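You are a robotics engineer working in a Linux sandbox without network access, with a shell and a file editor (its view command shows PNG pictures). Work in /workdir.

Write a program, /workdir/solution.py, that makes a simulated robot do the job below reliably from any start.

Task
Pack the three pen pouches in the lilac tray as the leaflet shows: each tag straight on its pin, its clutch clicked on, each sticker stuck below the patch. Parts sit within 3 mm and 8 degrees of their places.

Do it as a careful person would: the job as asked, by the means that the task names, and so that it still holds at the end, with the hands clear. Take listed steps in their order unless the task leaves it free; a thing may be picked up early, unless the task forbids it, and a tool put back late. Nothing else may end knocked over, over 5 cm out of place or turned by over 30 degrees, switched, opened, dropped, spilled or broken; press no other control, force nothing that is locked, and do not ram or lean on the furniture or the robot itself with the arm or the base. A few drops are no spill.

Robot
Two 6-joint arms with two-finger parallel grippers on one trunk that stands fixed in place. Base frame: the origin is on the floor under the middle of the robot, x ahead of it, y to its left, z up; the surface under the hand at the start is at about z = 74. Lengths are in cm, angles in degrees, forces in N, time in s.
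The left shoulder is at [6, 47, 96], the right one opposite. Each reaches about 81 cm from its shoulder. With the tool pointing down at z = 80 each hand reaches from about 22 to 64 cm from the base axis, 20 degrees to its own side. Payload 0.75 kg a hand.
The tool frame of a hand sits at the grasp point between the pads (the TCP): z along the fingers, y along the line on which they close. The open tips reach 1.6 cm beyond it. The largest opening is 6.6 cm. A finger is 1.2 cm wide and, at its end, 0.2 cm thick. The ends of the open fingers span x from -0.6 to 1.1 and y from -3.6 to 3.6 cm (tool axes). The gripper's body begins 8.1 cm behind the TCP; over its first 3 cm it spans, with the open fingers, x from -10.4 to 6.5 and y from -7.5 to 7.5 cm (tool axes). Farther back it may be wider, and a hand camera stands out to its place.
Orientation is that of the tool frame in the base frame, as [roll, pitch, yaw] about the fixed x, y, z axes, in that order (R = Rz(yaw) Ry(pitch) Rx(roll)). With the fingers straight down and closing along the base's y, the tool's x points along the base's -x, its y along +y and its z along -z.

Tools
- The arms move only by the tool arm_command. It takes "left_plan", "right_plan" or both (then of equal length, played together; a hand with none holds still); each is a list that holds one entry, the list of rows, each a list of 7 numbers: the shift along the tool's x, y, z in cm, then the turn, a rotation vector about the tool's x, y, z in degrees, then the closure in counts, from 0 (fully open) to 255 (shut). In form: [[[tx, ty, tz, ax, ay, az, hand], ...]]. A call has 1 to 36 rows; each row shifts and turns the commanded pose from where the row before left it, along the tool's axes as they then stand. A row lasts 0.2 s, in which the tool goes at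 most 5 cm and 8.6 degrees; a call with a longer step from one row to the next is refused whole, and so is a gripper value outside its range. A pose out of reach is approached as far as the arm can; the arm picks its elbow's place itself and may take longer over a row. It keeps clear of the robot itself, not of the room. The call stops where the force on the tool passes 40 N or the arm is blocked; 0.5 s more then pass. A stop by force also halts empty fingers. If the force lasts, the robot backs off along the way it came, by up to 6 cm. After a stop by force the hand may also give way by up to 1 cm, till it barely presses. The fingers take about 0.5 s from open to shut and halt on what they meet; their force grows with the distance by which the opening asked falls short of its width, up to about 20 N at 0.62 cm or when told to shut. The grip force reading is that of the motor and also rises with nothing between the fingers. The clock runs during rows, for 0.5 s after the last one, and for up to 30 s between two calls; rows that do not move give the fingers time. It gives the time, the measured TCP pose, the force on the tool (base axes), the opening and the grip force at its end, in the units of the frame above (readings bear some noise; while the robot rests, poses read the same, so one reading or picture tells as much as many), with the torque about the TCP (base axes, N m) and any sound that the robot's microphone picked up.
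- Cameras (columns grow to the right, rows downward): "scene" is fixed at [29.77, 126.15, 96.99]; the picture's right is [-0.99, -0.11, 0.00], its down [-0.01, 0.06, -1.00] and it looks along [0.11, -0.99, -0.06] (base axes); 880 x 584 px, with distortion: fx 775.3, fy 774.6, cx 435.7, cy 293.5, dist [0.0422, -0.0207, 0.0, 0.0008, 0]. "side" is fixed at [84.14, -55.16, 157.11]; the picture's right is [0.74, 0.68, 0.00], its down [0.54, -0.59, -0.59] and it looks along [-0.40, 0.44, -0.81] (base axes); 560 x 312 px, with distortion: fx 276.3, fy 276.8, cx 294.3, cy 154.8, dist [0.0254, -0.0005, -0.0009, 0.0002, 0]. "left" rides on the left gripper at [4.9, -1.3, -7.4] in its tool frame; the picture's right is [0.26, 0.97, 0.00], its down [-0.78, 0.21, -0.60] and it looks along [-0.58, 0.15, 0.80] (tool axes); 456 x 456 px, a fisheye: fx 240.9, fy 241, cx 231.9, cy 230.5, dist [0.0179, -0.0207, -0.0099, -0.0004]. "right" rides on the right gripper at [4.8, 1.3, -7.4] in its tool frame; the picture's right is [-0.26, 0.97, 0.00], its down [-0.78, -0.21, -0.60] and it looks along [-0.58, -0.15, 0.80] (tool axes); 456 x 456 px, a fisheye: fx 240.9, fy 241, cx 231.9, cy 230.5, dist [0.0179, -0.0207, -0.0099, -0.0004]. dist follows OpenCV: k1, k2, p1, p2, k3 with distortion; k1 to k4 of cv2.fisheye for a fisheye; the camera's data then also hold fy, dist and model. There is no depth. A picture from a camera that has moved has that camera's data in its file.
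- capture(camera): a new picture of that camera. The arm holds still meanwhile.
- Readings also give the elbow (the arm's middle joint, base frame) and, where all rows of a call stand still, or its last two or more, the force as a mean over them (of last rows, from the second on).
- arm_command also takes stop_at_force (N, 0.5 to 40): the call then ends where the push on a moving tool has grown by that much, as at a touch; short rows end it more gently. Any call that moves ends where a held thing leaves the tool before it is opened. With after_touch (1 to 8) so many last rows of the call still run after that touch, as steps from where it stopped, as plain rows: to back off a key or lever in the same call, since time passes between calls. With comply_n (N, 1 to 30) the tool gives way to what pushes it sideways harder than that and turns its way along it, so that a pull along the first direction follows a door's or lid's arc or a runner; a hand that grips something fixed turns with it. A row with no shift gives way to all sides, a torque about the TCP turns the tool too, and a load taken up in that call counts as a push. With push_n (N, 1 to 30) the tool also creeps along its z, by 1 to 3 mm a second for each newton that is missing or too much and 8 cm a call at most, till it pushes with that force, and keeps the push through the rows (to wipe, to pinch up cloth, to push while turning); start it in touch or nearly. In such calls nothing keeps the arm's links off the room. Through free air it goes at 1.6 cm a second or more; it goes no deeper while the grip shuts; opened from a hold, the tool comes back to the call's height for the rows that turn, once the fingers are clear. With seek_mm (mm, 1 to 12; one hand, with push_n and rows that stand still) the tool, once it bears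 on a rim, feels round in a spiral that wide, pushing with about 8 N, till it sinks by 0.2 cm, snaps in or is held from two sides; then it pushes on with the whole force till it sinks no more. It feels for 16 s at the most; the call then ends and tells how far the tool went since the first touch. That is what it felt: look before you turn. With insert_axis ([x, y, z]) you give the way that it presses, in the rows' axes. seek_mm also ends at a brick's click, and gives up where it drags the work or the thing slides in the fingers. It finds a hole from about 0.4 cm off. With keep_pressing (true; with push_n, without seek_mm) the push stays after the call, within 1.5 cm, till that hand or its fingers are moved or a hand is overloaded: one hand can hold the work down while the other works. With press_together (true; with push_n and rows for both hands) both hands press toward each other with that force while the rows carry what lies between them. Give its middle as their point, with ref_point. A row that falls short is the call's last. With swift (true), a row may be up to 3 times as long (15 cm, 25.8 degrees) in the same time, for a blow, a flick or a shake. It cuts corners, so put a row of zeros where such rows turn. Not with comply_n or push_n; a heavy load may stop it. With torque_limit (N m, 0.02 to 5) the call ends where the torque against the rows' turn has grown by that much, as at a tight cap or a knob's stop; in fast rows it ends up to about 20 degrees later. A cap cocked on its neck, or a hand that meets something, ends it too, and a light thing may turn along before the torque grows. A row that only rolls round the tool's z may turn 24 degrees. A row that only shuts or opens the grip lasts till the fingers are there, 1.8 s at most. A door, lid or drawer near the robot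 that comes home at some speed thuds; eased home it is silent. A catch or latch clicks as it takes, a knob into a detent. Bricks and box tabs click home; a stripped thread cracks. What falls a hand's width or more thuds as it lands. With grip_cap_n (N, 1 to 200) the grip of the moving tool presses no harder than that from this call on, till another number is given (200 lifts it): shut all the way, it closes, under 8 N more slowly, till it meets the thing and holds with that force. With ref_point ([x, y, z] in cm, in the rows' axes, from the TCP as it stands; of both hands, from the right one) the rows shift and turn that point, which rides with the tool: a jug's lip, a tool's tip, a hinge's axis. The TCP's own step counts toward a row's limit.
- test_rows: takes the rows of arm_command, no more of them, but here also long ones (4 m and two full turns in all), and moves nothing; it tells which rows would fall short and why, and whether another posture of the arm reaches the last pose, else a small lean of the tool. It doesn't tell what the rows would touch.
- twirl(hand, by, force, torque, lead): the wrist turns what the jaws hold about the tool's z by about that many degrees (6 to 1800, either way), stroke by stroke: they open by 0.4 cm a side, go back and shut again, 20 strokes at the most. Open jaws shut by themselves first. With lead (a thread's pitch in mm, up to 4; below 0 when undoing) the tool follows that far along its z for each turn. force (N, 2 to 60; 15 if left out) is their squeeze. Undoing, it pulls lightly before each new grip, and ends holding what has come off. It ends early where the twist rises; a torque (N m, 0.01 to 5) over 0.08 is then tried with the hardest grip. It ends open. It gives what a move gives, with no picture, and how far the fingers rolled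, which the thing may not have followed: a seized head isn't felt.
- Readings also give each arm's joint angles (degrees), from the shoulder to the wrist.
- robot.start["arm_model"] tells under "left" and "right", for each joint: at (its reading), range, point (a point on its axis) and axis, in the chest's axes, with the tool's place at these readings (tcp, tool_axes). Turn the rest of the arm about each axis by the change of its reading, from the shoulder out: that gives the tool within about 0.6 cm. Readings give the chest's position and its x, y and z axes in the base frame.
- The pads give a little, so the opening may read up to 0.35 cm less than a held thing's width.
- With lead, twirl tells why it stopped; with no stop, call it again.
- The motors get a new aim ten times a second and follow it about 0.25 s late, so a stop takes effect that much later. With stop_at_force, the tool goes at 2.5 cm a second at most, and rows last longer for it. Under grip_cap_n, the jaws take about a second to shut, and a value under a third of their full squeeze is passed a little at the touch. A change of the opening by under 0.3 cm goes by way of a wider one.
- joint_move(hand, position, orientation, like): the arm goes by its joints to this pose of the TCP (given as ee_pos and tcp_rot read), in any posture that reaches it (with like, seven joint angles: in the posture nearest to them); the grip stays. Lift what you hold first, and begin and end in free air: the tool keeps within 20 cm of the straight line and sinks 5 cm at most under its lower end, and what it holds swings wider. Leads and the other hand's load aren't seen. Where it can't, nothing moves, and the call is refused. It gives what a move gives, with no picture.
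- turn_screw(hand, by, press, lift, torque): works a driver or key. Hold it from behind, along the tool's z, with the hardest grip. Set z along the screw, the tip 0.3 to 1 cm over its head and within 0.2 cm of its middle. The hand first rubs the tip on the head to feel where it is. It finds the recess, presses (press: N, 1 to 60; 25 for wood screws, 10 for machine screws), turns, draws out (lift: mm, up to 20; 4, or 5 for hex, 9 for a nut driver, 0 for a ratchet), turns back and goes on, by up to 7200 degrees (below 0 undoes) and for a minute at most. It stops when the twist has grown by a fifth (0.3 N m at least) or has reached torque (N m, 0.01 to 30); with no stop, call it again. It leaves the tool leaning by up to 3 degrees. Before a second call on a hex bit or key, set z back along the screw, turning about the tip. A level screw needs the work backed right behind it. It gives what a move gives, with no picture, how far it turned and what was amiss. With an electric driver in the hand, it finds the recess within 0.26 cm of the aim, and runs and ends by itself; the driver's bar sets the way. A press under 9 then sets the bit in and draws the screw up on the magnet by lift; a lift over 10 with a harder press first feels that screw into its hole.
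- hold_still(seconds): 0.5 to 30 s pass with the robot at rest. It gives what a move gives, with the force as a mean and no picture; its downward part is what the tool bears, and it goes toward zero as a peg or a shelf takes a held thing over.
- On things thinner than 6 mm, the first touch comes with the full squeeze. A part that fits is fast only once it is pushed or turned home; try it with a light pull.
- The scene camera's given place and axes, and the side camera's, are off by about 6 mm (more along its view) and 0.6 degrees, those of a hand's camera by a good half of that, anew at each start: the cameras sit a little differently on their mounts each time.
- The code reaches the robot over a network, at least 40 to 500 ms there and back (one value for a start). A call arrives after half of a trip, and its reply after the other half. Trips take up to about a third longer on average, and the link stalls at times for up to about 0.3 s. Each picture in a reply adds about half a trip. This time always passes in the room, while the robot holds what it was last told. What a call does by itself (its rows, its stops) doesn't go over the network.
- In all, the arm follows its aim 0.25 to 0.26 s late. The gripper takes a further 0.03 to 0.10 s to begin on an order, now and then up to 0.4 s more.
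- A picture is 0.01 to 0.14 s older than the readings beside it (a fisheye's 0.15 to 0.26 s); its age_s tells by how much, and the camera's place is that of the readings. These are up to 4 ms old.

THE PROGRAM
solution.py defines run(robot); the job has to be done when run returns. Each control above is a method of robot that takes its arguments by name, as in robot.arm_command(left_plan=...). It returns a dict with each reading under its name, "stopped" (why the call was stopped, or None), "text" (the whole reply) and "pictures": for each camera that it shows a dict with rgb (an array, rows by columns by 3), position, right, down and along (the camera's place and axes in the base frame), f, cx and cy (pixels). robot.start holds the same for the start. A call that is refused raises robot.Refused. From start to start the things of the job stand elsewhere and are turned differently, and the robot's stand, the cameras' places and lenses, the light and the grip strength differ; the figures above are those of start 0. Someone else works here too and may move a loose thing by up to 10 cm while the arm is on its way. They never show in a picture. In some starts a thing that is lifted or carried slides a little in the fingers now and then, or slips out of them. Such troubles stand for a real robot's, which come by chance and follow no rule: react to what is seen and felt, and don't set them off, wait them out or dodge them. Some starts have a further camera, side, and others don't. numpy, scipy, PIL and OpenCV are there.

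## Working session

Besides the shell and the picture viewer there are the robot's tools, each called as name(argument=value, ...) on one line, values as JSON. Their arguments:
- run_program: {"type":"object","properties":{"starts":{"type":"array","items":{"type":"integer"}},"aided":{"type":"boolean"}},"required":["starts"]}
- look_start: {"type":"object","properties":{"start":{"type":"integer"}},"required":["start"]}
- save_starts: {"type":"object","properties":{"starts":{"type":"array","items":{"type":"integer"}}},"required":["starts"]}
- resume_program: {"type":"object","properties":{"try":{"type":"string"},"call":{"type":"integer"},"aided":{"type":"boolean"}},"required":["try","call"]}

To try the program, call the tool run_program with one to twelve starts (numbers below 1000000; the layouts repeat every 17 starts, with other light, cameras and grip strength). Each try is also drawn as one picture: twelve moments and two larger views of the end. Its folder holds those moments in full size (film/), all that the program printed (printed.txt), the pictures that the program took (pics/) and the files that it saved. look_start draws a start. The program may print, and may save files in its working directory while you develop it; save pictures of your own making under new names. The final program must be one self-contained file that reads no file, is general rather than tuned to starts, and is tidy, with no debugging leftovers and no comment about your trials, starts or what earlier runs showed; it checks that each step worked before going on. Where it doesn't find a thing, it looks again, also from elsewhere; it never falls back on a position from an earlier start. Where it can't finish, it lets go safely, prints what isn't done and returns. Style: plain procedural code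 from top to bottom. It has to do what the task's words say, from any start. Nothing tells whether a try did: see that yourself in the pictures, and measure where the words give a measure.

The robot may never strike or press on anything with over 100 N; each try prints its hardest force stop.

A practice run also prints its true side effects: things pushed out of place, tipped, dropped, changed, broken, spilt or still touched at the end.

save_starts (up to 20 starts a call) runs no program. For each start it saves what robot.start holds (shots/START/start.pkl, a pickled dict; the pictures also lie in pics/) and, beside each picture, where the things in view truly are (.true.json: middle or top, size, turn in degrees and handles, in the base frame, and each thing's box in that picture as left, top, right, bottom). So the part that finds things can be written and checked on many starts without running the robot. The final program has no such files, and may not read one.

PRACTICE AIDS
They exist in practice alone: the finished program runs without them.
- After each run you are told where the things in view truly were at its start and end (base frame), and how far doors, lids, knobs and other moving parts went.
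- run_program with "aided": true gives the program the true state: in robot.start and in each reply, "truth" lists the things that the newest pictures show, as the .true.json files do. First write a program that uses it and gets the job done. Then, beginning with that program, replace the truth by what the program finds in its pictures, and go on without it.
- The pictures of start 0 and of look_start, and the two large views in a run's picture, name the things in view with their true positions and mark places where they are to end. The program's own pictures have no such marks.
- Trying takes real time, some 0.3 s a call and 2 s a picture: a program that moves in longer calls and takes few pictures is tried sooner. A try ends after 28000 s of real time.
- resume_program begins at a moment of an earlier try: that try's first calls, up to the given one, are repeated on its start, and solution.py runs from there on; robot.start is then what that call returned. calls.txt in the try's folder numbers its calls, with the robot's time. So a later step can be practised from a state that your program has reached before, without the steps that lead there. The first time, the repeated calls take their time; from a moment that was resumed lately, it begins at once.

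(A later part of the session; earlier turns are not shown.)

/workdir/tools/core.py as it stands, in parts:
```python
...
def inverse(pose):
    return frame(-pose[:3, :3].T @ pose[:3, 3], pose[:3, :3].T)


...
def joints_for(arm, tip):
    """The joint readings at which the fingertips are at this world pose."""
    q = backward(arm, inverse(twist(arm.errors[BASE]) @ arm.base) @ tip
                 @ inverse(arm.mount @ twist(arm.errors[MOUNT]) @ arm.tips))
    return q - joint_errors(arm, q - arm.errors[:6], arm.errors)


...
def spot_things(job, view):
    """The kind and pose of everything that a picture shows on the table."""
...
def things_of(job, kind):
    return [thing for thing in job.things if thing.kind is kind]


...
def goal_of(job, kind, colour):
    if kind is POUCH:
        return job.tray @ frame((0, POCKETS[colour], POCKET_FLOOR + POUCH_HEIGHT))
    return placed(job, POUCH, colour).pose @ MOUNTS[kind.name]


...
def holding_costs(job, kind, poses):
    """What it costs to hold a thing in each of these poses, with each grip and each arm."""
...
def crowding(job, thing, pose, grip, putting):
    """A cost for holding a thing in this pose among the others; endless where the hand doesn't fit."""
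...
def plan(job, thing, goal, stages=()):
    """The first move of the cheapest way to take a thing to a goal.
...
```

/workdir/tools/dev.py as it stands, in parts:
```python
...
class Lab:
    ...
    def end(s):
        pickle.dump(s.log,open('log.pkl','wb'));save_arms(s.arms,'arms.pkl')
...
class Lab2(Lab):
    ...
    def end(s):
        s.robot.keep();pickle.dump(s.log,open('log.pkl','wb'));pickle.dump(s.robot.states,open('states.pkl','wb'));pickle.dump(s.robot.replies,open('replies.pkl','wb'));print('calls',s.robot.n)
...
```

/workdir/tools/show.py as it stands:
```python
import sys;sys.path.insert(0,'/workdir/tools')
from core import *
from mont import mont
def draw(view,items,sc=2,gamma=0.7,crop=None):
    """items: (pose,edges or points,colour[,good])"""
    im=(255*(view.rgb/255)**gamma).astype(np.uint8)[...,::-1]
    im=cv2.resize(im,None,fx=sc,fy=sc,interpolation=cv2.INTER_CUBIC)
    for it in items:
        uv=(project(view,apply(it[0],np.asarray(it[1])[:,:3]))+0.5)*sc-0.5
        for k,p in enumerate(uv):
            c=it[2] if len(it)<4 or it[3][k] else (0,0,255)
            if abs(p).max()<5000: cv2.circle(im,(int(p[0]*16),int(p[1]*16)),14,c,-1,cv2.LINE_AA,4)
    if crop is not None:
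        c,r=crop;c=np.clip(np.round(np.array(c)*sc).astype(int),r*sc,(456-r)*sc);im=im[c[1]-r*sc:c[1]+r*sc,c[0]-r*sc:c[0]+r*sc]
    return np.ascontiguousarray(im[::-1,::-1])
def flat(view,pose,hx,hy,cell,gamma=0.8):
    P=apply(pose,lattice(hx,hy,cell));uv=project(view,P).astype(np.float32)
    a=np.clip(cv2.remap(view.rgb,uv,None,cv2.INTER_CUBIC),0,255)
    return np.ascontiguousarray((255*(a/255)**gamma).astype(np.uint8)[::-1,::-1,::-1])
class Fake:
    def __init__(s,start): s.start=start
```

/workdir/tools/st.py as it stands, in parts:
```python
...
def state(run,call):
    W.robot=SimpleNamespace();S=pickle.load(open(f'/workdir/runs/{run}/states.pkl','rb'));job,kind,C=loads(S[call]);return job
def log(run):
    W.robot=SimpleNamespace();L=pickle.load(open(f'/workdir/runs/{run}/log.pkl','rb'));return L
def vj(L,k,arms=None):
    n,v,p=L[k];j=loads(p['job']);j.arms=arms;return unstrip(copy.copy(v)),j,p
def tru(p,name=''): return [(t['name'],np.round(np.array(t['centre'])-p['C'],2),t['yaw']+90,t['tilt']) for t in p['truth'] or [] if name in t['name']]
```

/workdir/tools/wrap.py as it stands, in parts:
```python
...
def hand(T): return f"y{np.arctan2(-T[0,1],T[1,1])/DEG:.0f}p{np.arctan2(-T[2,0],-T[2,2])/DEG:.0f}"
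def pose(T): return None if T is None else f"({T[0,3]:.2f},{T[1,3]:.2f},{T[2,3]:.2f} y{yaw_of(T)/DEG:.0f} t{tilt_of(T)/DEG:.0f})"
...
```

```bash
cd /workdir && cat tools/devsol.py tools/wrap.py tools/st.py tools/lg.py
```

```text
import sys; sys.path.insert(0,'/workdir/tools')
import wrap
def run(robot): wrap.main(robot,limit=1100)
"""Development wrapper: logs what core does, and saves the job so that a try can be resumed."""
from dev import *
import io,time,traceback,os
class Abort(Exception): pass
class W: limit=900;forgets=8;robot=None;log=[];states={};replies={};job=None;lines=[];C=None;truth=None
class Robot:
    def __init__(s,r,n): s.r=r;s.n=n;s.start=r.start;s.Refused=r.Refused
    def __getattr__(s,name):
        f=getattr(s.r,name)
        def g(**k):
            if s.n>=W.limit or W.forgets<=0: raise Abort
            s.n+=1;r=f(**k)
            if name=='capture': W.truth=truth(r) if 'truth' in r else None
            else:
                W.replies[s.n]={k:v for k,v in r.items() if k not in('pictures','truth','text')};W.replies[s.n]['who']=[f.name for f in traceback.extract_stack()[-7:-2]]
                h='left' if 'left_plan' in k else 'right';W.replies[s.n]['hand']=h
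                if W.job:
                    a=copy.copy(W.job.arms[h]);take_readings(a,r);W.replies[s.n]['tip']=np.round(place_of(a),2)
                if r['stopped'] or r.get('heard'): say('  !!',(r['stopped'] or '')[:75],r.get('heard'),W.replies[s.n]['who'][-3:])
            return r
        return g
def say(*a):
    W.lines.append(f'{W.robot.n} '+' '.join(str(x) for x in a))
class P(pickle.Pickler):
    def persistent_id(s,o):
        if o is W.robot: return 'robot'
        for k in KINDS:
            if o is k: return k.name
        if isinstance(o,SimpleNamespace) and hasattr(o,'grey'): return ('view',{k:v for k,v in vars(o).items() if k in('focal','centre','dist')})
class U(pickle.Unpickler):
    def persistent_load(s,p):
        if p=='robot': return W.robot
        if p[0]=='view':
            v=SimpleNamespace(**p[1]);v.rgb=np.zeros((456,456,3));v.clear=np.zeros((456,456));return unstrip(v)
        return {k.name:k for k in KINDS}[p]
def dumps(o): b=io.BytesIO();P(b).dump(o);return b.getvalue()
def loads(b): return U(io.BytesIO(b)).load()
def hand(T): return f"y{np.arctan2(-T[0,1],T[1,1])/DEG:.0f}p{np.arctan2(-T[2,0],-T[2,2])/DEG:.0f}"
def pose(T): return None if T is None else f"({T[0,3]:.2f},{T[1,3]:.2f},{T[2,3]:.2f} y{yaw_of(T)/DEG:.0f} t{tilt_of(T)/DEG:.0f})"
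def true_of(kind,T):
    if not W.truth or T is None or W.C is None: return ''
    c=[t for t in W.truth if kind.name in t['name'] and 'leaflet' not in t['name']]
    if not c: return ''
    t=min(c,key=lambda t:np.linalg.norm(t['centre']-W.C-T[:3,3]));x=t['centre']-W.C
    return f"T({x[0]:.1f},{x[1]:.1f},{x[2]:.1f} y{wrapped((t['yaw']+90)*DEG)/DEG:.0f} t{t['tilt']})"
def hook(name,after=None,before=None):
    f=getattr(core,name,None)
    if f is None: return
    def g(*a,**k):
        x=before(*a,**k) if before else None
        r=f(*a,**k)
        if after: after(r,x,*a,**k)
        return r
    setattr(core,name,g)
def on_look(v,x,arm):
    names=[f.name for f in traceback.extract_stack()[:-2] if f.name not in('g','look_at')]
    if W.C is None and W.truth:
        t=[t for t in W.truth if 'tray' in t['name']]
        if t: W.C=np.array([*t[0]['centre'][:2],76.5])
    W.log.append((names[-1],strip(v),dict(call=W.robot.n,truth=W.truth,C=W.C,job=dumps(SimpleNamespace(tray=W.job.tray,rails=W.job.rails,things=W.job.things,arms=None)))))
def keep(job,kind): W.states[W.robot.n]=dumps((job,kind,W.C))
def install():
    hook('new_job',lambda r,x,robot:setattr(W,'job',r))
    hook('look',on_look)
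    hook('calibrate',lambda r,x,job,arm:say('cal',arm.hand,len(arm.sightings),np.round(arm.errors[:9]/DEG,1),arm.fingers_seen))
    hook('search',lambda r,x,job,kinds:say('search',' '.join(f"{t.colour or t.kind.name[0]}({t.pose[0,3]:.0f},{t.pose[1,3]:.0f})" for t in job.things if t.kind in kinds)))
    hook('next_move',lambda m,x,job,kind:say('MOVE',kind.name,*((m.arm.hand,f'{m.cost:.0f}',pose(m.start),hand(m.start@m.grip),'>',m.colour or pose(m.end),hand(m.end@m.grip)) if m else ('none',))),keep)
    hook('find_again',lambda r,x,job,m:say(' seen',f'v{len(W.log)-1}',r,pose(m.thing.pose),true_of(m.thing.kind,m.thing.pose)))
    hook('pick',lambda r,x,job,m:say(' picked',pose(None if r is None else m.grip@r),m.arm.opening))
    hook('see_held',lambda r,x,job,v,kind,held,*a,**k:say(' held',f'v{len(W.log)-1}','UNSEEN' if r is held else pose(inverse(held)@r),pose(v.pose@v.tips@r),true_of(kind,v.pose@v.tips@r)))
    hook('sight_pouch',lambda r,x,job,v,p:say(' patch',r is not None and pose(p.pose)))
    hook('sight_tray',lambda r,x,job,v:say(' tray',r is not None and pose(job.tray)))
    hook('home_in',lambda r,x,arm,goal,point=ORIGIN,*a,**k:say(' home',r,np.round(place_of(arm,point)-goal,2),f'{W.robot.n-x}c drag {arm.drag:.1f}'),lambda *a,**k:W.robot.n)
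    hook('lower',lambda r,x,job,m,held,goal,*a:say(' lowered',r,np.round(place_of(m.arm,apply(held,m.thing.kind.lead))-apply(goal,m.thing.kind.lead),2),m.arm.force))
    hook('check',lambda r,x,job,t,c,*a:say(' CHECK',f'v{len(W.log)-1}',t.kind.name,c,t.home==c,pose(inverse(goal_of(job,t.kind,c))@t.pose),true_of(t.kind,t.pose)))
    hook('straighten',None,lambda job,t:say('MOVE straighten none',t.home))
    hook('review',None,lambda job,k:(keep(job,STICKER),say('MOVE review none')))
    hook('reach_down',lambda r,x,job,m,tip:say(' reached',r,np.round(place_of(m.arm)-tip[:3,3],2),f'F {m.arm.force[2]-m.arm.drag:.1f}'))
    hook('forget',lambda r,x,job,t,p:(say(' FORGET',t.kind.name),setattr(W,'forgets',W.forgets-1)))
def main(robot,resume=None,kinds=None,then=None,limit=900):
    """resume: {start's chest/arm signature is not needed}: (run, call)"""
    W.limit=limit;t0=time.time();W.robot=Robot(robot,resume[1] if resume else 0);install()
    try:
        if resume:
            job,kind,W.C=loads(pickle.load(open(f'/workdir/runs/{resume[0]}/states.pkl','rb'))[resume[1]]);W.job=job
            for a in job.arms.values(): a.heard=''
            if then: then(job)
            else:
                for k in kinds or KINDS[KINDS.index(kind):]: core.do_step(job,k)
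        else: core.run(W.robot)
    except Abort: say('ABORT');print('aborted')
    except BaseException: say(traceback.format_exc());print(traceback.format_exc()[-900:])
    finally:
        pickle.dump(W.log,open('log.pkl','wb'));pickle.dump(W.states,open('states.pkl','wb'));pickle.dump(W.replies,open('replies.pkl','wb'))
        open('trace.txt','w').write('\n'.join(W.lines)+'\n')
        print('calls',W.robot.n,'views',len(W.log),'real',round(time.time()-t0),'cpu',round(time.process_time()),'home',sum(1 for t in W.job.things if t.home))
import wrap
from wrap import *
def state(run,call):
    W.robot=SimpleNamespace();S=pickle.load(open(f'/workdir/runs/{run}/states.pkl','rb'));job,kind,C=loads(S[call]);return job
def log(run):
    W.robot=SimpleNamespace();L=pickle.load(open(f'/workdir/runs/{run}/log.pkl','rb'));return L
def vj(L,k,arms=None):
    n,v,p=L[k];j=loads(p['job']);j.arms=arms;return unstrip(copy.copy(v)),j,p
def tru(p,name=''): return [(t['name'],np.round(np.array(t['centre'])-p['C'],2),t['yaw']+90,t['tilt']) for t in p['truth'] or [] if name in t['name']]
from show import *; from dev import *
import sys
run=sys.argv[1];sel=sys.argv[2] if len(sys.argv)>2 else 'all'
r=int(sys.argv[3]) if len(sys.argv)>3 else 228
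L=pickle.load(open(f'runs/{run}/log.pkl','rb'));o=[];lab=[]
if sel=='all': idx=range(len(L))
elif ':' in sel: idx=range(len(L))[slice(*[int(x) if x else None for x in sel.split(':')])]
elif sel[0].isdigit(): idx=[int(x) for x in sel.split(',')]
else: idx=[k for k,l in enumerate(L) if any(l[0].startswith(n) for n in sel.split(','))]
for k in idx:
    n,v,p=L[k];v=unstrip(v);c=project(v,apply(v.pose@v.tips,(0,0,1))) if r<228 else (228,228)
    o.append(cv2.resize(draw(v,[],3,0.75,(c,r)),(400,400),interpolation=cv2.INTER_AREA));lab.append(f"{k} {n} {p.get('call','')}")
n=len(o);mont(o,'v/a.png',3 if n<=6 else 4 if n<=12 else 6,1 if n<=6 else .9 if n<=12 else .65,lab)
```

```bash
cd /workdir && ls runs/047_start38 runs/047_start63 | head -40 && awk '$1>=495 && $1<=516' runs/047_start38/trace.txt | cut -c1-220 | head -60
```

```text
runs/047_start38:
calls.txt
film
film.png
log.pkl
pics
printed.txt
replies.pkl
solution.py
states.pkl
trace.txt

runs/047_start63:
calls.txt
film
film.png
log.pkl
pics
printed.txt
replies.pkl
solution.py
states.pkl
trace.txt
495  patch (0.21,-0.10,2.02 y-0 t0)
495  CHECK v70 sticker blue True (0.17,-0.02,-0.00 y3 t0) T(-4.7,-0.1,2.1 y3 t0)
495 MOVE sticker none
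514 search s(-5,8) s(-5,-0) s(6,-34)
514 MOVE sticker none
```

```bash
cd /workdir/tools && cat > t33.py <<'E'
from st import *
S=pickle.load(open('/workdir/runs/047_start38/states.pkl','rb'));print(sorted(S))
for call in (401,449,495):
    job=state('047_start38',call)
    for t in things_of(job,STICKER):
        if t.home: continue
        for c in POCKETS:
            m=plan(job,t,goal_of(job,STICKER,c))
            print(call,pose(t.pose),c,m and (m.arm.hand,round(m.cost,1),hand(m.start@m.grip),hand(m.end@m.grip)))
job=state('047_start38',495)
t=[t for t in things_of(job,STICKER) if not t.home][0]
c=holding_costs(job,STICKER,t.pose[None])[0]
g=holding_costs(job,STICKER,goal_of(job,STICKER,'red')[None])[0]
for k in np.argsort(c.min(axis=1))[:30]:
    print(hand(t.pose@STICKER.grips[k]),np.round(c[k],1),np.round(g[k],1),crowding(job,t,t.pose,STICKER.grips[k],0),np.round(joints_for(job.arms['right'],t.pose@STICKER.grips[k])/DEG))
print(job.arms['right'].limits/DEG, job.arms['right'].bend/DEG)
E
python3 t33.py; cat t25.py
```

```text
[55, 80, 102, 128, 154, 180, 205, 233, 262, 287, 317, 349, 359, 392, 401, 449, 495, 514, 532, 550, 568, 579, 596, 614, 632, 650]
401 (5.88,-33.71,-0.37 y-0 t0) red None
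401 (5.88,-33.71,-0.37 y-0 t0) blue None
401 (5.88,-33.71,-0.37 y-0 t0) black None
401 (-0.51,-33.82,-0.59 y-0 t0) red ('right', np.float64(0.6), 'y-0p5', 'y0p5')
401 (-0.51,-33.82,-0.59 y-0 t0) blue ('right', np.float64(0.8), 'y-0p15', 'y0p15')
401 (-0.51,-33.82,-0.59 y-0 t0) black ('right', np.float64(4.4), 'y40p25', 'y39p25')
401 (-7.33,-33.68,-0.33 y-0 t0) red ('right', np.float64(0.6), 'y-0p5', 'y0p5')
401 (-7.33,-33.68,-0.33 y-0 t0) blue ('right', np.float64(0.9), 'y-0p15', 'y0p15')
401 (-7.33,-33.68,-0.33 y-0 t0) black ('right', np.float64(4.6), 'y50p30', 'y49p30')
449 (5.88,-33.71,-0.37 y-0 t0) red None
449 (5.88,-33.71,-0.37 y-0 t0) blue None
449 (5.88,-33.71,-0.37 y-0 t0) black None
449 (-7.33,-33.68,-0.33 y-0 t0) red ('right', np.float64(0.6), 'y-0p5', 'y0p5')
449 (-7.33,-33.68,-0.33 y-0 t0) blue ('right', np.float64(0.9), 'y-0p15', 'y0p15')
449 (-7.33,-33.68,-0.33 y-0 t0) black ('right', np.float64(5.2), 'y50p30', 'y49p30')
495 (5.88,-33.71,-0.37 y-0 t0) red None
495 (5.88,-33.71,-0.37 y-0 t0) blue None
495 (5.88,-33.71,-0.37 y-0 t0) black None
y-0p10 [ 0. inf] [0.1 inf] inf [12. 44. 78. -3. 46. 16.]
y-0p5 [ 0. inf] [0.1 inf] inf [12. 47. 72. -1. 54. 14.]
y10p10 [ 0. inf] [0.1 inf] inf [12. 44. 78. -0. 46.  4.]
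y10p5 [ 0. inf] [0.1 inf] inf [12. 47. 72. -0. 54.  3.]
y-0p0 [ 0. inf] [0.1 inf] inf [12. 51. 65. -0. 63. 13.]
y-0p15 [0.1 inf] [0.2 inf] inf [13. 42. 84. -5. 38. 18.]
y10p15 [0.1 inf] [0.2 inf] inf [12. 42. 84. -1. 37.  4.]
y-10p5 [0.1 inf] [0.2 inf] inf [12. 47. 72. -2. 54. 25.]
y10p0 [0.1 inf] [0.1 inf] inf [12. 51. 65. -0. 63.  3.]
y-10p10 [0.1 inf] [0.2 inf] inf [13. 45. 78. -5. 47. 28.]
y-10p0 [0.1 inf] [0.2 inf] inf [11. 51. 65. -0. 63. 23.]
y-0p-5 [0.1 inf] [0.2 inf] inf [11. 55. 57.  1. 72. 13.]
y-0p20 [0.1 inf] [0.3 inf] inf [13. 40. 89. -9. 30. 21.]
y10p20 [0.1 inf] [0.3 inf] inf [12. 40. 90. -1. 29.  4.]
y-10p15 [0.1 inf] [0.3 inf] inf [14. 42. 83. -9. 40. 32.]
y10p-5 [0.1 inf] [0.2 inf] inf [12. 55. 56.  0. 72.  3.]
y20p10 [0.2 inf] [0.2 inf] inf [11. 44. 78.  2. 46. -8.]
y20p5 [0.2 inf] [0.2 inf] inf [11. 47. 72.  1. 54. -7.]
y-10p-5 [0.2 inf] [0.3 inf] inf [11. 55. 57.  2. 71. 22.]
y20p15 [0.2 inf] [0.2 inf] inf [ 11.  42.  84.   4.  38. -10.]
y20p0 [0.2 inf] [0.2 inf] inf [12. 51. 65. -0. 63. -7.]
y-10p20 [0.2 inf] [0.4 inf] inf [ 15.  40.  88. -15.  32.  37.]
y-20p5 [0.2 inf] [0.4 inf] inf [13. 47. 71. -3. 55. 36.]
y-20p10 [0.3 inf] [0.4 inf] inf [14. 45. 77. -7. 48. 39.]
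y-20p0 [0.3 inf] [0.4 inf] inf [11. 51. 65. -0. 62. 33.]
y-0p25 [0.3 inf] [0.5 inf] inf [ 14.  38.  94. -14.  22.  27.]
y20p20 [0.3 inf] [0.3 inf] inf [ 10.  40.  89.   6.  30. -13.]
y20p-5 [0.3 inf] [0.4 inf] inf [12. 55. 57. -1. 72. -6.]
y-0p-10 [0.3 inf] [0.9 inf] inf [11. 60. 47.  2. 81. 12.]
y-20p15 [0.3 inf] [0.5 inf] inf [ 15.  43.  82. -12.  42.  44.]
[[-175. -104.    2. -175. -105. -175.]
 [ 175.   70.  178.  175.  126.  175.]] 11.231159256095118
# offline planner test over all layouts, using truth
from dev import *; from show import Fake; from tr import truth as tru
import time
def setup(s):
    d=pickle.load(open(f'/workdir/shots/{s}/start.pkl','rb'));T=tru(s)
    job=new_job(Fake(d));C=np.array([*[t for t in T if 'tray' in t['name']][0]['centre'][:2],76.5])
    for a in job.arms.values(): a.base=frame(-C)
    def add(kind,pose,colour=None): job.things.append(SimpleNamespace(kind=kind,pose=pose,colour=colour,home=None,failures=0,distance=0))
    for t in T:
        c=np.array(t['centre'])-C
        if 'pouch' in t['name']: add(POUCH,level((c[0],c[1],t['foot_top_z'][1]-76.5-1),(t['yaw']+90)*DEG),t['name'].split()[0])
        if 'clutch' in t['name']: add(CLUTCH,clutch_pose(c,round(t['tilt']/90)*90*DEG,0.5))
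    for x in(-7.4,-.8,5.8): add(TAG,level((x,-19,-.3)));add(STICKER,level((x,-33.6,-.1)))
    [note_rail(job,t) for t in job.things];return job
def desc(m):
    a,b=m.start@m.grip,m.end@m.grip
    f=lambda T:f"y{np.arctan2(-T[0,1],T[1,1])/DEG:.0f}p{np.arctan2(-T[2,0],-T[2,2])/DEG:.0f}"
    return f"{m.arm.hand[0]}{m.cost:.0f}:{f(a)}>{f(b)}"+(f"={m.colour[:3]}" if m.colour else f"@({m.end[0,3]:.0f},{m.end[1,3]:.0f})")
if __name__=='__main__':
  for s in map(int,sys.argv[1:]) if sys.argv[1:] else range(17):
    job=setup(s);t0=time.time();print('==',s)
    for kind in KINDS:
        out=[]
        for k in range(14):
            if not open_places(job,kind) or all(t.home for t in things_of(job,kind)): break
            m=next_move(job,kind)
            if not m: out.append('NONE');break
            out.append(desc(m));t=m.thing;t.pose=m.rest;t.home=m.colour
        print('  ',kind.name[:3],' '.join(out),f'{time.time()-t0:.0f}s')
```

```bash
cd /workdir/tools && cat > t33.py <<'E'
from st import *
job=state('047_start38',495)
for t in job.things: print(t.kind.name,t.home,pose(t.pose),t.distance)
for r in job.rails: print(pose(inverse(r.into)),r.half)
L=log('047_start38')
for k,(n,v,p) in enumerate(L):
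    if n=='search' and p['call']<60:
        v,j,p=vj(L,k,job.arms)
        print(k,pose(v.pose),[(a.name,pose(b)) for a,b in spot_things(j,v)])
E
python3 t33.py; grep search ../runs/047_start38/trace.txt | head -3
```

```text
sticker None (5.88,-33.71,-0.37 y-0 t0) 22.639241115587396
tag None (6.04,-33.61,-0.19 y-150 t0) 29.517179332277035
pouch red (-0.09,-8.08,2.01 y0 t0) 0
pouch blue (0.21,-0.10,2.02 y-0 t0) 0
pouch black (0.15,7.95,1.99 y-1 t0) 0
tag black (5.21,7.81,2.02 y-0 t0) 0
tag blue (5.24,-0.16,2.08 y0 t0) 0
tag red (4.89,-8.11,2.04 y3 t0) 0
clutch black (6.35,7.88,2.74 y-46 t0) 0
clutch blue (6.41,-0.12,2.77 y45 t0) 0
clutch red (6.11,-8.07,2.76 y45 t0) 0
sticker black (-4.96,8.02,2.29 y-0 t0) 0
sticker blue (-4.71,-0.11,2.32 y3 t0) 0
(6.04,-33.61,-0.40 y0 t0) [3.5 1.3 0. ]
(5.82,-19.00,-0.40 y0 t0) [3.5 1.3 0. ]
(-0.82,-19.01,-0.40 y0 t0) [3.5 1.3 0. ]
(-7.40,-18.99,-0.40 y0 t0) [3.5 1.3 0. ]
(-0.82,-33.63,-0.40 y0 t0) [3.5 1.  0. ]
(-7.41,-33.63,-0.40 y0 t0) [3.5 1.  0. ]
17 (-4.78,25.37,20.37 y79 t143) [('pouch', '(-0.94,17.97,1.60 y-1 t1)'), ('pouch', '(4.59,38.01,1.40 y-174 t1)'), ('pouch', '(-3.96,29.14,1.62 y180 t2)')]
18 (-12.46,23.22,19.75 y71 t143) [('pouch', '(-1.02,17.95,1.70 y-1 t2)'), ('pouch', '(-4.01,29.08,1.70 y180 t2)'), ('pouch', '(4.72,38.09,1.34 y-175 t1)')]
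19 (-1.71,25.32,17.51 y79 t121) [('pouch', '(-0.97,18.21,1.89 y-2 t2)')]
20 (1.50,39.61,19.00 y96 t132) [('pouch', '(4.44,38.02,1.78 y-175 t2)')]
21 (-12.21,39.41,20.67 y93 t142) [('pouch', '(4.38,37.91,1.68 y-174 t1)')]
22 (-14.42,5.52,19.15 y54 t132) [('clutch', '(13.52,-13.73,-1.80 y0 t0)'), ('tag', '(-0.84,-19.06,-0.29 y-0 t2)'), ('tag', '(5.63,-18.93,-0.19 y11 t4)'), ('pouch', '(-1.39,17.42,2.36 y-0 t3)')]
23 (-2.61,8.50,14.86 y62 t110) [('clutch', '(13.40,-13.37,-1.80 y0 t0)')]
24 (1.58,-24.45,19.83 y97 t132) [('tag', '(-0.79,-19.01,-0.28 y-5 t1)'), ('tag', '(5.80,-19.02,-0.25 y1 t1)'), ('sticker', '(5.88,-33.71,-0.37 y-0 t2)')]
25 (-12.19,-23.56,20.74 y106 t142) [('clutch', '(13.70,-13.84,-1.80 y0 t0)'), ('clutch', '(-4.96,-39.88,-1.80 y0 t0)'), ('clutch', '(-16.28,-33.88,-1.80 y0 t0)'), ('tag', '(6.01,-18.97,-0.45 y-2 t2)'), ('tag', '(-7.39,-19.00,-0.22 y1 t1)'), ('tag', '(-0.75,-18.99,-0.29 y-9 t2)'), ('sticker', '(-0.51,-33.82,-0.59 y-0 t2)'), ('sticker', '(-7.33,-33.68,-0.33 y-0 t2)'), ('tag', '(6.03,-33.61,-0.18 y-150 t4)')]
55 search blue(-1,18) red(4,38) black(-4,29) c(13,-13) t(-1,-19) t(6,-19) s(6,-34) c(-5,-40) c(-16,-34) t(-7,-19) s(-1,-34) s(-7,-34) t(6,-34)
514 search s(-5,8) s(-5,-0) s(6,-34)
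532 search s(-5,8) s(-5,-0) s(6,-34)
```

```bash
cd /workdir && awk '$1>=285 && $1<=436' runs/047_start63/trace.txt | grep -v -E 'home|patch|held' | cut -c1-200 | head -50; python3 - <<'E'
import sys; sys.path.insert(0,'/workdir/tools')
import os; os.chdir('/workdir/tools')
from st import *
L=log('047_start63')
print([(k,n,p['call']) for k,(n,v,p) in enumerate(L) if 280<p['call']<440])
for k,(n,v,p) in enumerate(L):
    if 280<p['call']<440: print(k,[(a[-2:],tuple(b),d) for a,b,c,d in tru(p,'clutch')])
E
```

```text
285  CHECK v53 tag red True (-0.00,-0.04,-0.02 y0 t0) T(5.0,-8.1,2.1 y0 t0)
285 MOVE review none
285 MOVE clutch right 1 (14.21,-6.00,-1.80 y75 t0) y75p20 > black y45p20
288  seen v54 True (14.20,-5.99,-1.85 y-0 t0) T(14.2,-6.0,-1.9 y53 t0)
295  reached True [ 0.07  0.09 -0.01] F 0.6
298  picked None 2.69
298 MOVE clutch right 1 (12.15,-24.49,-1.80 y0 t0) y-0p20 > black y45p20
300  seen v55 False (11.92,-24.43,-1.75 y-24 t90) T(12.2,-24.5,-1.8 y167 t86)
300  picked None 2.69
300 MOVE clutch right 2 (-12.29,-33.50,-0.90 y165 t0) y165p20 > black y45p20
302  seen v56 True (-12.32,-33.57,-0.96 y-0 t0) T(-12.3,-33.6,-1.0 y-130 t0)
306  reached True [-0.04  0.04  0.15] F 0.2
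308  picked (-0.04,0.00,-0.15 y0 t0) 1.41
325   !!  snap ['lower', 'click_on', 'slide']
325  lowered True [ 0.17  0.01 -0.04] [4.07 4.95 4.16]
327 MOVE clutch right 1 (14.20,-5.99,-1.85 y60 t0) y60p20 > blue y45p20
331  FORGET clutch
331  seen v59 False (14.20,-5.99,-1.85 y-0 t0) T(20.2,-3.5,-1.9 y52 t0)
331  picked None 2.68
331 MOVE clutch right 14 (11.92,-24.43,-1.75 y156 t90) y-12p10 > (4.30,-25.00,-0.85 y27 t90) y90p10
333  seen v60 True (11.99,-24.47,-1.75 y176 t90) T(12.2,-24.5,-1.8 y167 t86)
342  reached True [ 0.07 -0.07  0.13] F -0.1
344  picked (0.01,0.00,0.01 y0 t0) 1.41
354  lowered True [0.02 0.03 0.05] [-0.17  0.73  2.97]
356 MOVE clutch right 8 (4.30,-25.00,-0.85 y-90 t90) y-90p-30 > (4.30,-25.00,-0.73 y-90 t20) y-90p40
358  seen v62 False (4.28,-24.75,-0.85 y-90 t91) T(4.3,-24.8,-0.9 y-93 t86)
358  picked None 2.68
358 MOVE clutch right 8 (4.28,-24.75,-0.85 y90 t91) y-90p41 > (-0.70,-25.00,-0.73 y-0 t20) y-0p-30
360  seen v63 True (4.30,-24.69,-0.87 y90 t89) T(4.3,-24.8,-0.9 y-93 t86)
367  reached True [-0.17 -0.11  0.14] F 0.0
369  picked (-0.15,0.00,0.18 y0 t0) 1.39
379  lowered True [-0.15 -0.05 -0.14] [-4.96 -1.03  3.51]
381 MOVE clutch right 0 (-0.70,-25.00,-0.95 y15 t0) y15p10 > blue y45p10
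383  seen v65 True (-0.59,-25.05,-0.96 y0 t0) T(-0.6,-25.0,-1.0 y-22 t0)
389  reached True [-0.01 -0.01 -0.02] F 0.2
391  picked (0.13,0.00,0.12 y0 t0) 1.41
406  lowered False [0.04 0.06 0.73] [-8.62 -7.05  7.27]
424   !!  snap ['lower', 'click_on', 'slide']
424  lowered True [ 0.07  0.02 -0.03] [-4.79 -3.14  5.02]
426 MOVE clutch none
429 search c(6,8) c(6,-0) c(20,-4)
429 MOVE clutch none
431 search c(6,8) c(6,-0) c(20,-4)
431 MOVE clutch none
433 search c(6,8) c(6,-0) c(20,-4)
433 MOVE clutch none
435 search c(6,8) c(6,-0) c(20,-4)
435 MOVE clutch none
435 MOVE review none
[(52, 'lies_true', 281), (53, 'check', 285), (54, 'find_again', 288), (55, 'find_again', 300), (56, 'find_again', 302), (57, 'deliver', 310), (58, 'find_again', 329), (59, 'find_again', 331), (60, 'find_again', 333), (61, 'deliver', 346), (62, 'find_again', 358), (63, 'find_again', 360), (64, 'deliver', 371), (65, 'find_again', 383), (66, 'deliver', 393), (67, 'deliver', 409), (68, 'search', 429), (69, 'search', 431), (70, 'search', 433), (71, 'search', 435), (72, 'check', 437), (73, 'check', 439)]
52 [('ch', (np.float64(14.2), np.float64(-6.0), np.float64(-1.9)), 0), ('ch', (np.float64(-12.3), np.float64(-33.6), np.float64(-1.0)), 0), ('ch', (np.float64(12.2), np.float64(-24.5), np.float64(-1.8)), 86)]
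53 [('ch', (np.float64(14.2), np.float64(-6.0), np.float64(-1.9)), 0), ('ch', (np.float64(-12.3), np.float64(-33.6), np.float64(-1.0)), 0), ('ch', (np.float64(12.2), np.float64(-24.5), np.float64(-1.8)), 86)]
54 [('ch', (np.float64(14.2), np.float64(-6.0), np.float64(-1.9)), 0), ('ch', (np.float64(-12.3), np.float64(-33.6), np.float64(-1.0)), 0), ('ch', (np.float64(12.2), np.float64(-24.5), np.float64(-1.8)), 86)]
55 [('ch', (np.float64(20.2), np.float64(-3.5), np.float64(-1.9)), 0), ('ch', (np.float64(-12.3), np.float64(-33.6), np.float64(-1.0)), 0), ('ch', (np.float64(12.2), np.float64(-24.5), np.float64(-1.8)), 86)]
56 [('ch', (np.float64(20.2), np.float64(-3.5), np.float64(-1.9)), 0), ('ch', (np.float64(-12.3), np.float64(-33.6), np.float64(-1.0)), 0), ('ch', (np.float64(12.2), np.float64(-24.5), np.float64(-1.8)), 86)]
57 [('ch', (np.float64(20.2), np.float64(-3.5), np.float64(-1.9)), 0), ('ch', (np.float64(6.2), np.float64(5.2), np.float64(3.6)), 2), ('ch', (np.float64(12.2), np.float64(-24.5), np.float64(-1.8)), 86)]
58 [('ch', (np.float64(20.2), np.float64(-3.5), np.float64(-1.9)), 0), ('ch', (np.float64(6.3), np.float64(8.1), np.float64(2.8)), 0), ('ch', (np.float64(12.2), np.float64(-24.5), np.float64(-1.8)), 86)]
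59 [('ch', (np.float64(20.2), np.float64(-3.5), np.float64(-1.9)), 0), ('ch', (np.float64(6.3), np.float64(8.1), np.float64(2.8)), 0), ('ch', (np.float64(12.2), np.float64(-24.5), np.float64(-1.8)), 86)]
60 [('ch', (np.float64(20.2), np.float64(-3.5), np.float64(-1.9)), 0), ('ch', (np.float64(6.3), np.float64(8.1), np.float64(2.8)), 0), ('ch', (np.float64(12.2), np.float64(-24.5), np.float64(-1.8)), 86)]
61 [('ch', (np.float64(20.2), np.float64(-3.5), np.float64(-1.9)), 0), ('ch', (np.float64(6.3), np.float64(8.1), np.float64(2.8)), 0), ('ch', (np.float64(4.1), np.float64(-23.0), np.float64(1.5)), 87)]
62 [('ch', (np.float64(20.2), np.float64(-3.5), np.float64(-1.9)), 0), ('ch', (np.float64(6.3), np.float64(8.1), np.float64(2.8)), 0), ('ch', (np.float64(4.3), np.float64(-24.8), np.float64(-0.9)), 86)]
63 [('ch', (np.float64(20.2), np.float64(-3.5), np.float64(-1.9)), 0), ('ch', (np.float64(6.3), np.float64(8.1), np.float64(2.8)), 0), ('ch', (np.float64(4.3), np.float64(-24.8), np.float64(-0.9)), 86)]
64 [('ch', (np.float64(20.2), np.float64(-3.5), np.float64(-1.9)), 0), ('ch', (np.float64(6.3), np.float64(8.1), np.float64(2.8)), 0), ('ch', (np.float64(2.9), np.float64(-22.7), np.float64(1.7)), 17)]
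65 [('ch', (np.float64(20.2), np.float64(-3.5), np.float64(-1.9)), 0), ('ch', (np.float64(6.3), np.float64(8.1), np.float64(2.8)), 0), ('ch', (np.float64(-0.6), np.float64(-25.0), np.float64(-1.0)), 0)]
66 [('ch', (np.float64(20.2), np.float64(-3.5), np.float64(-1.9)), 0), ('ch', (np.float64(6.3), np.float64(8.1), np.float64(2.8)), 0), ('ch', (np.float64(3.8), np.float64(-0.5), np.float64(4.5)), 1)]
67 [('ch', (np.float64(20.2), np.float64(-3.5), np.float64(-1.9)), 0), ('ch', (np.float64(6.3), np.float64(8.1), np.float64(2.8)), 0), ('ch', (np.float64(3.8), np.float64(-0.5), np.float64(4.6)), 1)]
68 [('ch', (np.float64(20.2), np.float64(-3.5), np.float64(-1.9)), 0), ('ch', (np.float64(6.3), np.float64(8.1), np.float64(2.8)), 0), ('ch', (np.float64(6.2), np.float64(-0.2), np.float64(2.8)), 0)]
69 [('ch', (np.float64(20.2), np.float64(-3.5), np.float64(-1.9)), 0), ('ch', (np.float64(6.3), np.float64(8.1), np.float64(2.8)), 0), ('ch', (np.float64(6.2), np.float64(-0.2), np.float64(2.8)), 0)]
70 [('ch', (np.float64(20.2), np.float64(-3.5), np.float64(-1.9)), 0), ('ch', (np.float64(6.3), np.float64(8.1), np.float64(2.8)), 0), ('ch', (np.float64(6.2), np.float64(-0.2), np.float64(2.8)), 0)]
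71 [('ch', (np.float64(20.2), np.float64(-3.5), np.float64(-1.9)), 0), ('ch', (np.float64(6.3), np.float64(8.1), np.float64(2.8)), 0), ('ch', (np.float64(6.2), np.float64(-0.2), np.float64(2.8)), 0)]
72 [('ch', (np.float64(20.2), np.float64(-3.5), np.float64(-1.9)), 0), ('ch', (np.float64(6.3), np.float64(8.1), np.float64(2.8)), 0), ('ch', (np.float64(6.2), np.float64(-0.2), np.float64(2.8)), 0)]
73 [('ch', (np.float64(20.2), np.float64(-3.5), np.float64(-1.9)), 0), ('ch', (np.float64(6.3), np.float64(8.1), np.float64(2.8)), 0), ('ch', (np.float64(6.2), np.float64(-0.2), np.float64(2.8)), 0)]
```

```bash
cd /workdir/tools && cat > t34.py <<'E'
from dev import *; from tr import truth as tru
import json,glob
for s in range(17):
    T=tru(s);C=np.array([*[t for t in T if 'tray' in t['name']][0]['centre'][:2],76.5])
    print(s,C[:2],[(t['name'],np.round(np.array(t['centre'])-C,1).tolist(),t.get('size'),t.get('yaw'),t.get('tilt'),t.get('foot_top_z')) for t in T if not any(k in t['name'] for k in('pouch','clutch','tag','sticker','tray')) or 'leaflet' in t['name']])
print(json.load(open(glob.glob('/workdir/shots/12/pics/*scene*.true.json')[0])))
E
python3 t34.py | cut -c1-1500
```

```text
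0 [ 43.3 -12.5] [('green work board', [-0.8, 0.0, -1.5], [78.0, 24.0, 2.1], -90.0, 0, [74.0, 76.1])]
1 [ 48.3 -12.5] [('green work board', [-0.8, 0.0, -1.5], [78.0, 24.0, 2.1], -90.0, 0, [74.0, 76.1])]
2 [53.3  2.5] [('green work board', [-0.8, 0.0, -1.5], [78.0, 24.0, 2.1], -90.0, 0, [74.0, 76.1])]
3 [48.3 -2.5] [('green work board', [-0.8, 0.0, -1.5], [78.0, 24.0, 2.1], -90.0, 0, [74.0, 76.1])]
4 [53.3 -2.5] [('green work board', [-0.8, 0.0, -1.5], [78.0, 24.0, 2.1], -90.0, 0, [74.0, 76.1])]
5 [43.3  2.5] [('green work board', [-0.8, 0.0, -1.5], [78.0, 24.0, 2.1], -90.0, 0, [74.0, 76.1])]
6 [ 48.3 -17.5] [('green work board', [-0.8, 0.0, -1.5], [78.0, 24.0, 2.1], -90.0, 0, [74.0, 76.1])]
7 [43.3 -7.5] [('green work board', [-0.8, 0.0, -1.5], [78.0, 24.0, 2.1], -90.0, 0, [74.0, 76.1])]
8 [48.3 -2.5] [('green work board', [-0.8, 0.0, -1.5], [78.0, 24.0, 2.1], -90.0, 0, [74.0, 76.1])]
9 [ 43.3 -17.5] [('green work board', [-0.8, 0.0, -1.5], [78.0, 24.0, 2.1], -90.0, 0, [74.0, 76.1])]
10 [ 43.3 -27.5] [('green work board', [-0.8, 0.0, -1.5], [78.0, 24.0, 2.1], -90.0, 0, [74.0, 76.1])]
11 [53.3 -2.5] [('green work board', [-0.8, 0.0, -1.5], [78.0, 24.0, 2.1], -90.0, 0, [74.0, 76.1])]
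12 [43.3 -7.5] [('green work board', [-0.8, 0.0, -1.5], [78.0, 24.0, 2.1], -90.0, 0, [74.0, 76.1])]
13 [43.3 -7.5] [('green work board', [-0.8, 0.0, -1.5], [78.0, 24.0, 2.1], -90.0, 0, [74.0, 76.1])]
14 [ 48.3 -12.5] [('green work board', [-0.8, 0.0, -1.5], [78.0, 24.0, 2.1], -90.0, 0, [74.0, 76.1])]
15 [ 43.3 -12.5] [('green work board', [-0.8, 0.0, -1.5], [78.0, 24.0, 2.1], -90.0, 0, [74.0, 76.1]), ('tagging leaflet', [34.1, 7.7, 10.8], [42.0, 19.3, 26.5], -87.0, 0, [74.0, 100.5])]
16 [ 43.3 -12.5] [('green work board', [-0.8, 0.0, -1.5], [78.0, 24.0, 2.1], -90.0, 0, [74.0, 76.1])]
{'time_s': 0.0, 'things': [{'name': 'black pen pouch', 'centre': [33.7, 22.7, 77.0], 'size': [5.2, 16.5, 4.2], 'yaw': -57.0, 'tilt': 0, 'foot_top_z': [74.9, 79.0], 'box': [415, 390, 525, 422]}, {'name': 'small hang tag', 'centre': [35.9, -26.5, 76.2], 'size': [4.8, 5.4, 0.1], 'yaw': -87.0, 'tilt': 0, 'foot_top_z': [76.1, 76.2], 'box': [499, 356, 526, 361]}, {'name': 'domed sticker', 'centre': [35.9, -41.1, 76.3], 'size': [3.4, 3.4, 0.3], 'yaw': -90.0, 'tilt': 0, 'foot_top_z': [76.1, 76.4], 'box': [516, 348, 531, 351]}, {'name': 'blue pen pouch', 'centre': [42.5, 10.5, 77.0], 'size': [5.2, 16.5, 4.2], 'yaw': -91.0, 'tilt': 0, 'foot_top_z': [74.9, 79.0], 'box': [386, 369, 486, 398]}, {'name': 'small hang tag', 'centre': [42.5, -26.5, 76.2], 'size': [4.8, 5.4, 0.1], 'yaw': -94.0, 'tilt': 0, 'foot_top_z': [76.1, 76.2], 'box': [468, 355, 495, 360]}, {'name': 'domed sticker', 'centre': [42.5, -41.1, 76.3], 'size': [3.4, 3.4, 0.3], 'yaw': -90.0, 'tilt': 0, 'foot_top_z': [76.1, 76.4], 'box': [488, 346, 503, 349]}, {'name': 'red pen pouch', 'centre': [52.3, 26.0, 77.0], 'size': [5.2, 16.5, 4.2], 'yaw': -90.0, 'tilt': 0, 'foot_top_z': [74.9, 79.0], 'box': [292, 382, 401, 418]}, {'name': 'small hang tag',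 'centre': [49.1, -26.5, 76.2], 'size': [4.8, 5.4, 0.1], 'yaw': -88.0, 'tilt': 0, 'foot_top_z': [76.1, 76.2], 'box': [439, 353, 466, 358]}, {'name': 'domed sticker', 'centre': [49.1, -41.1, 76.3], 'size': [3.4, 3.4, 0.3], 'yaw': -90.0, 'tilt': 0, 'foot_top_z': [76.1, 76.4], 'box': [461,
```

```bash
cd /workdir && python3 tools/lg.py 047_start63 68,69,70,58,59,54
```

```text
(no output)
```

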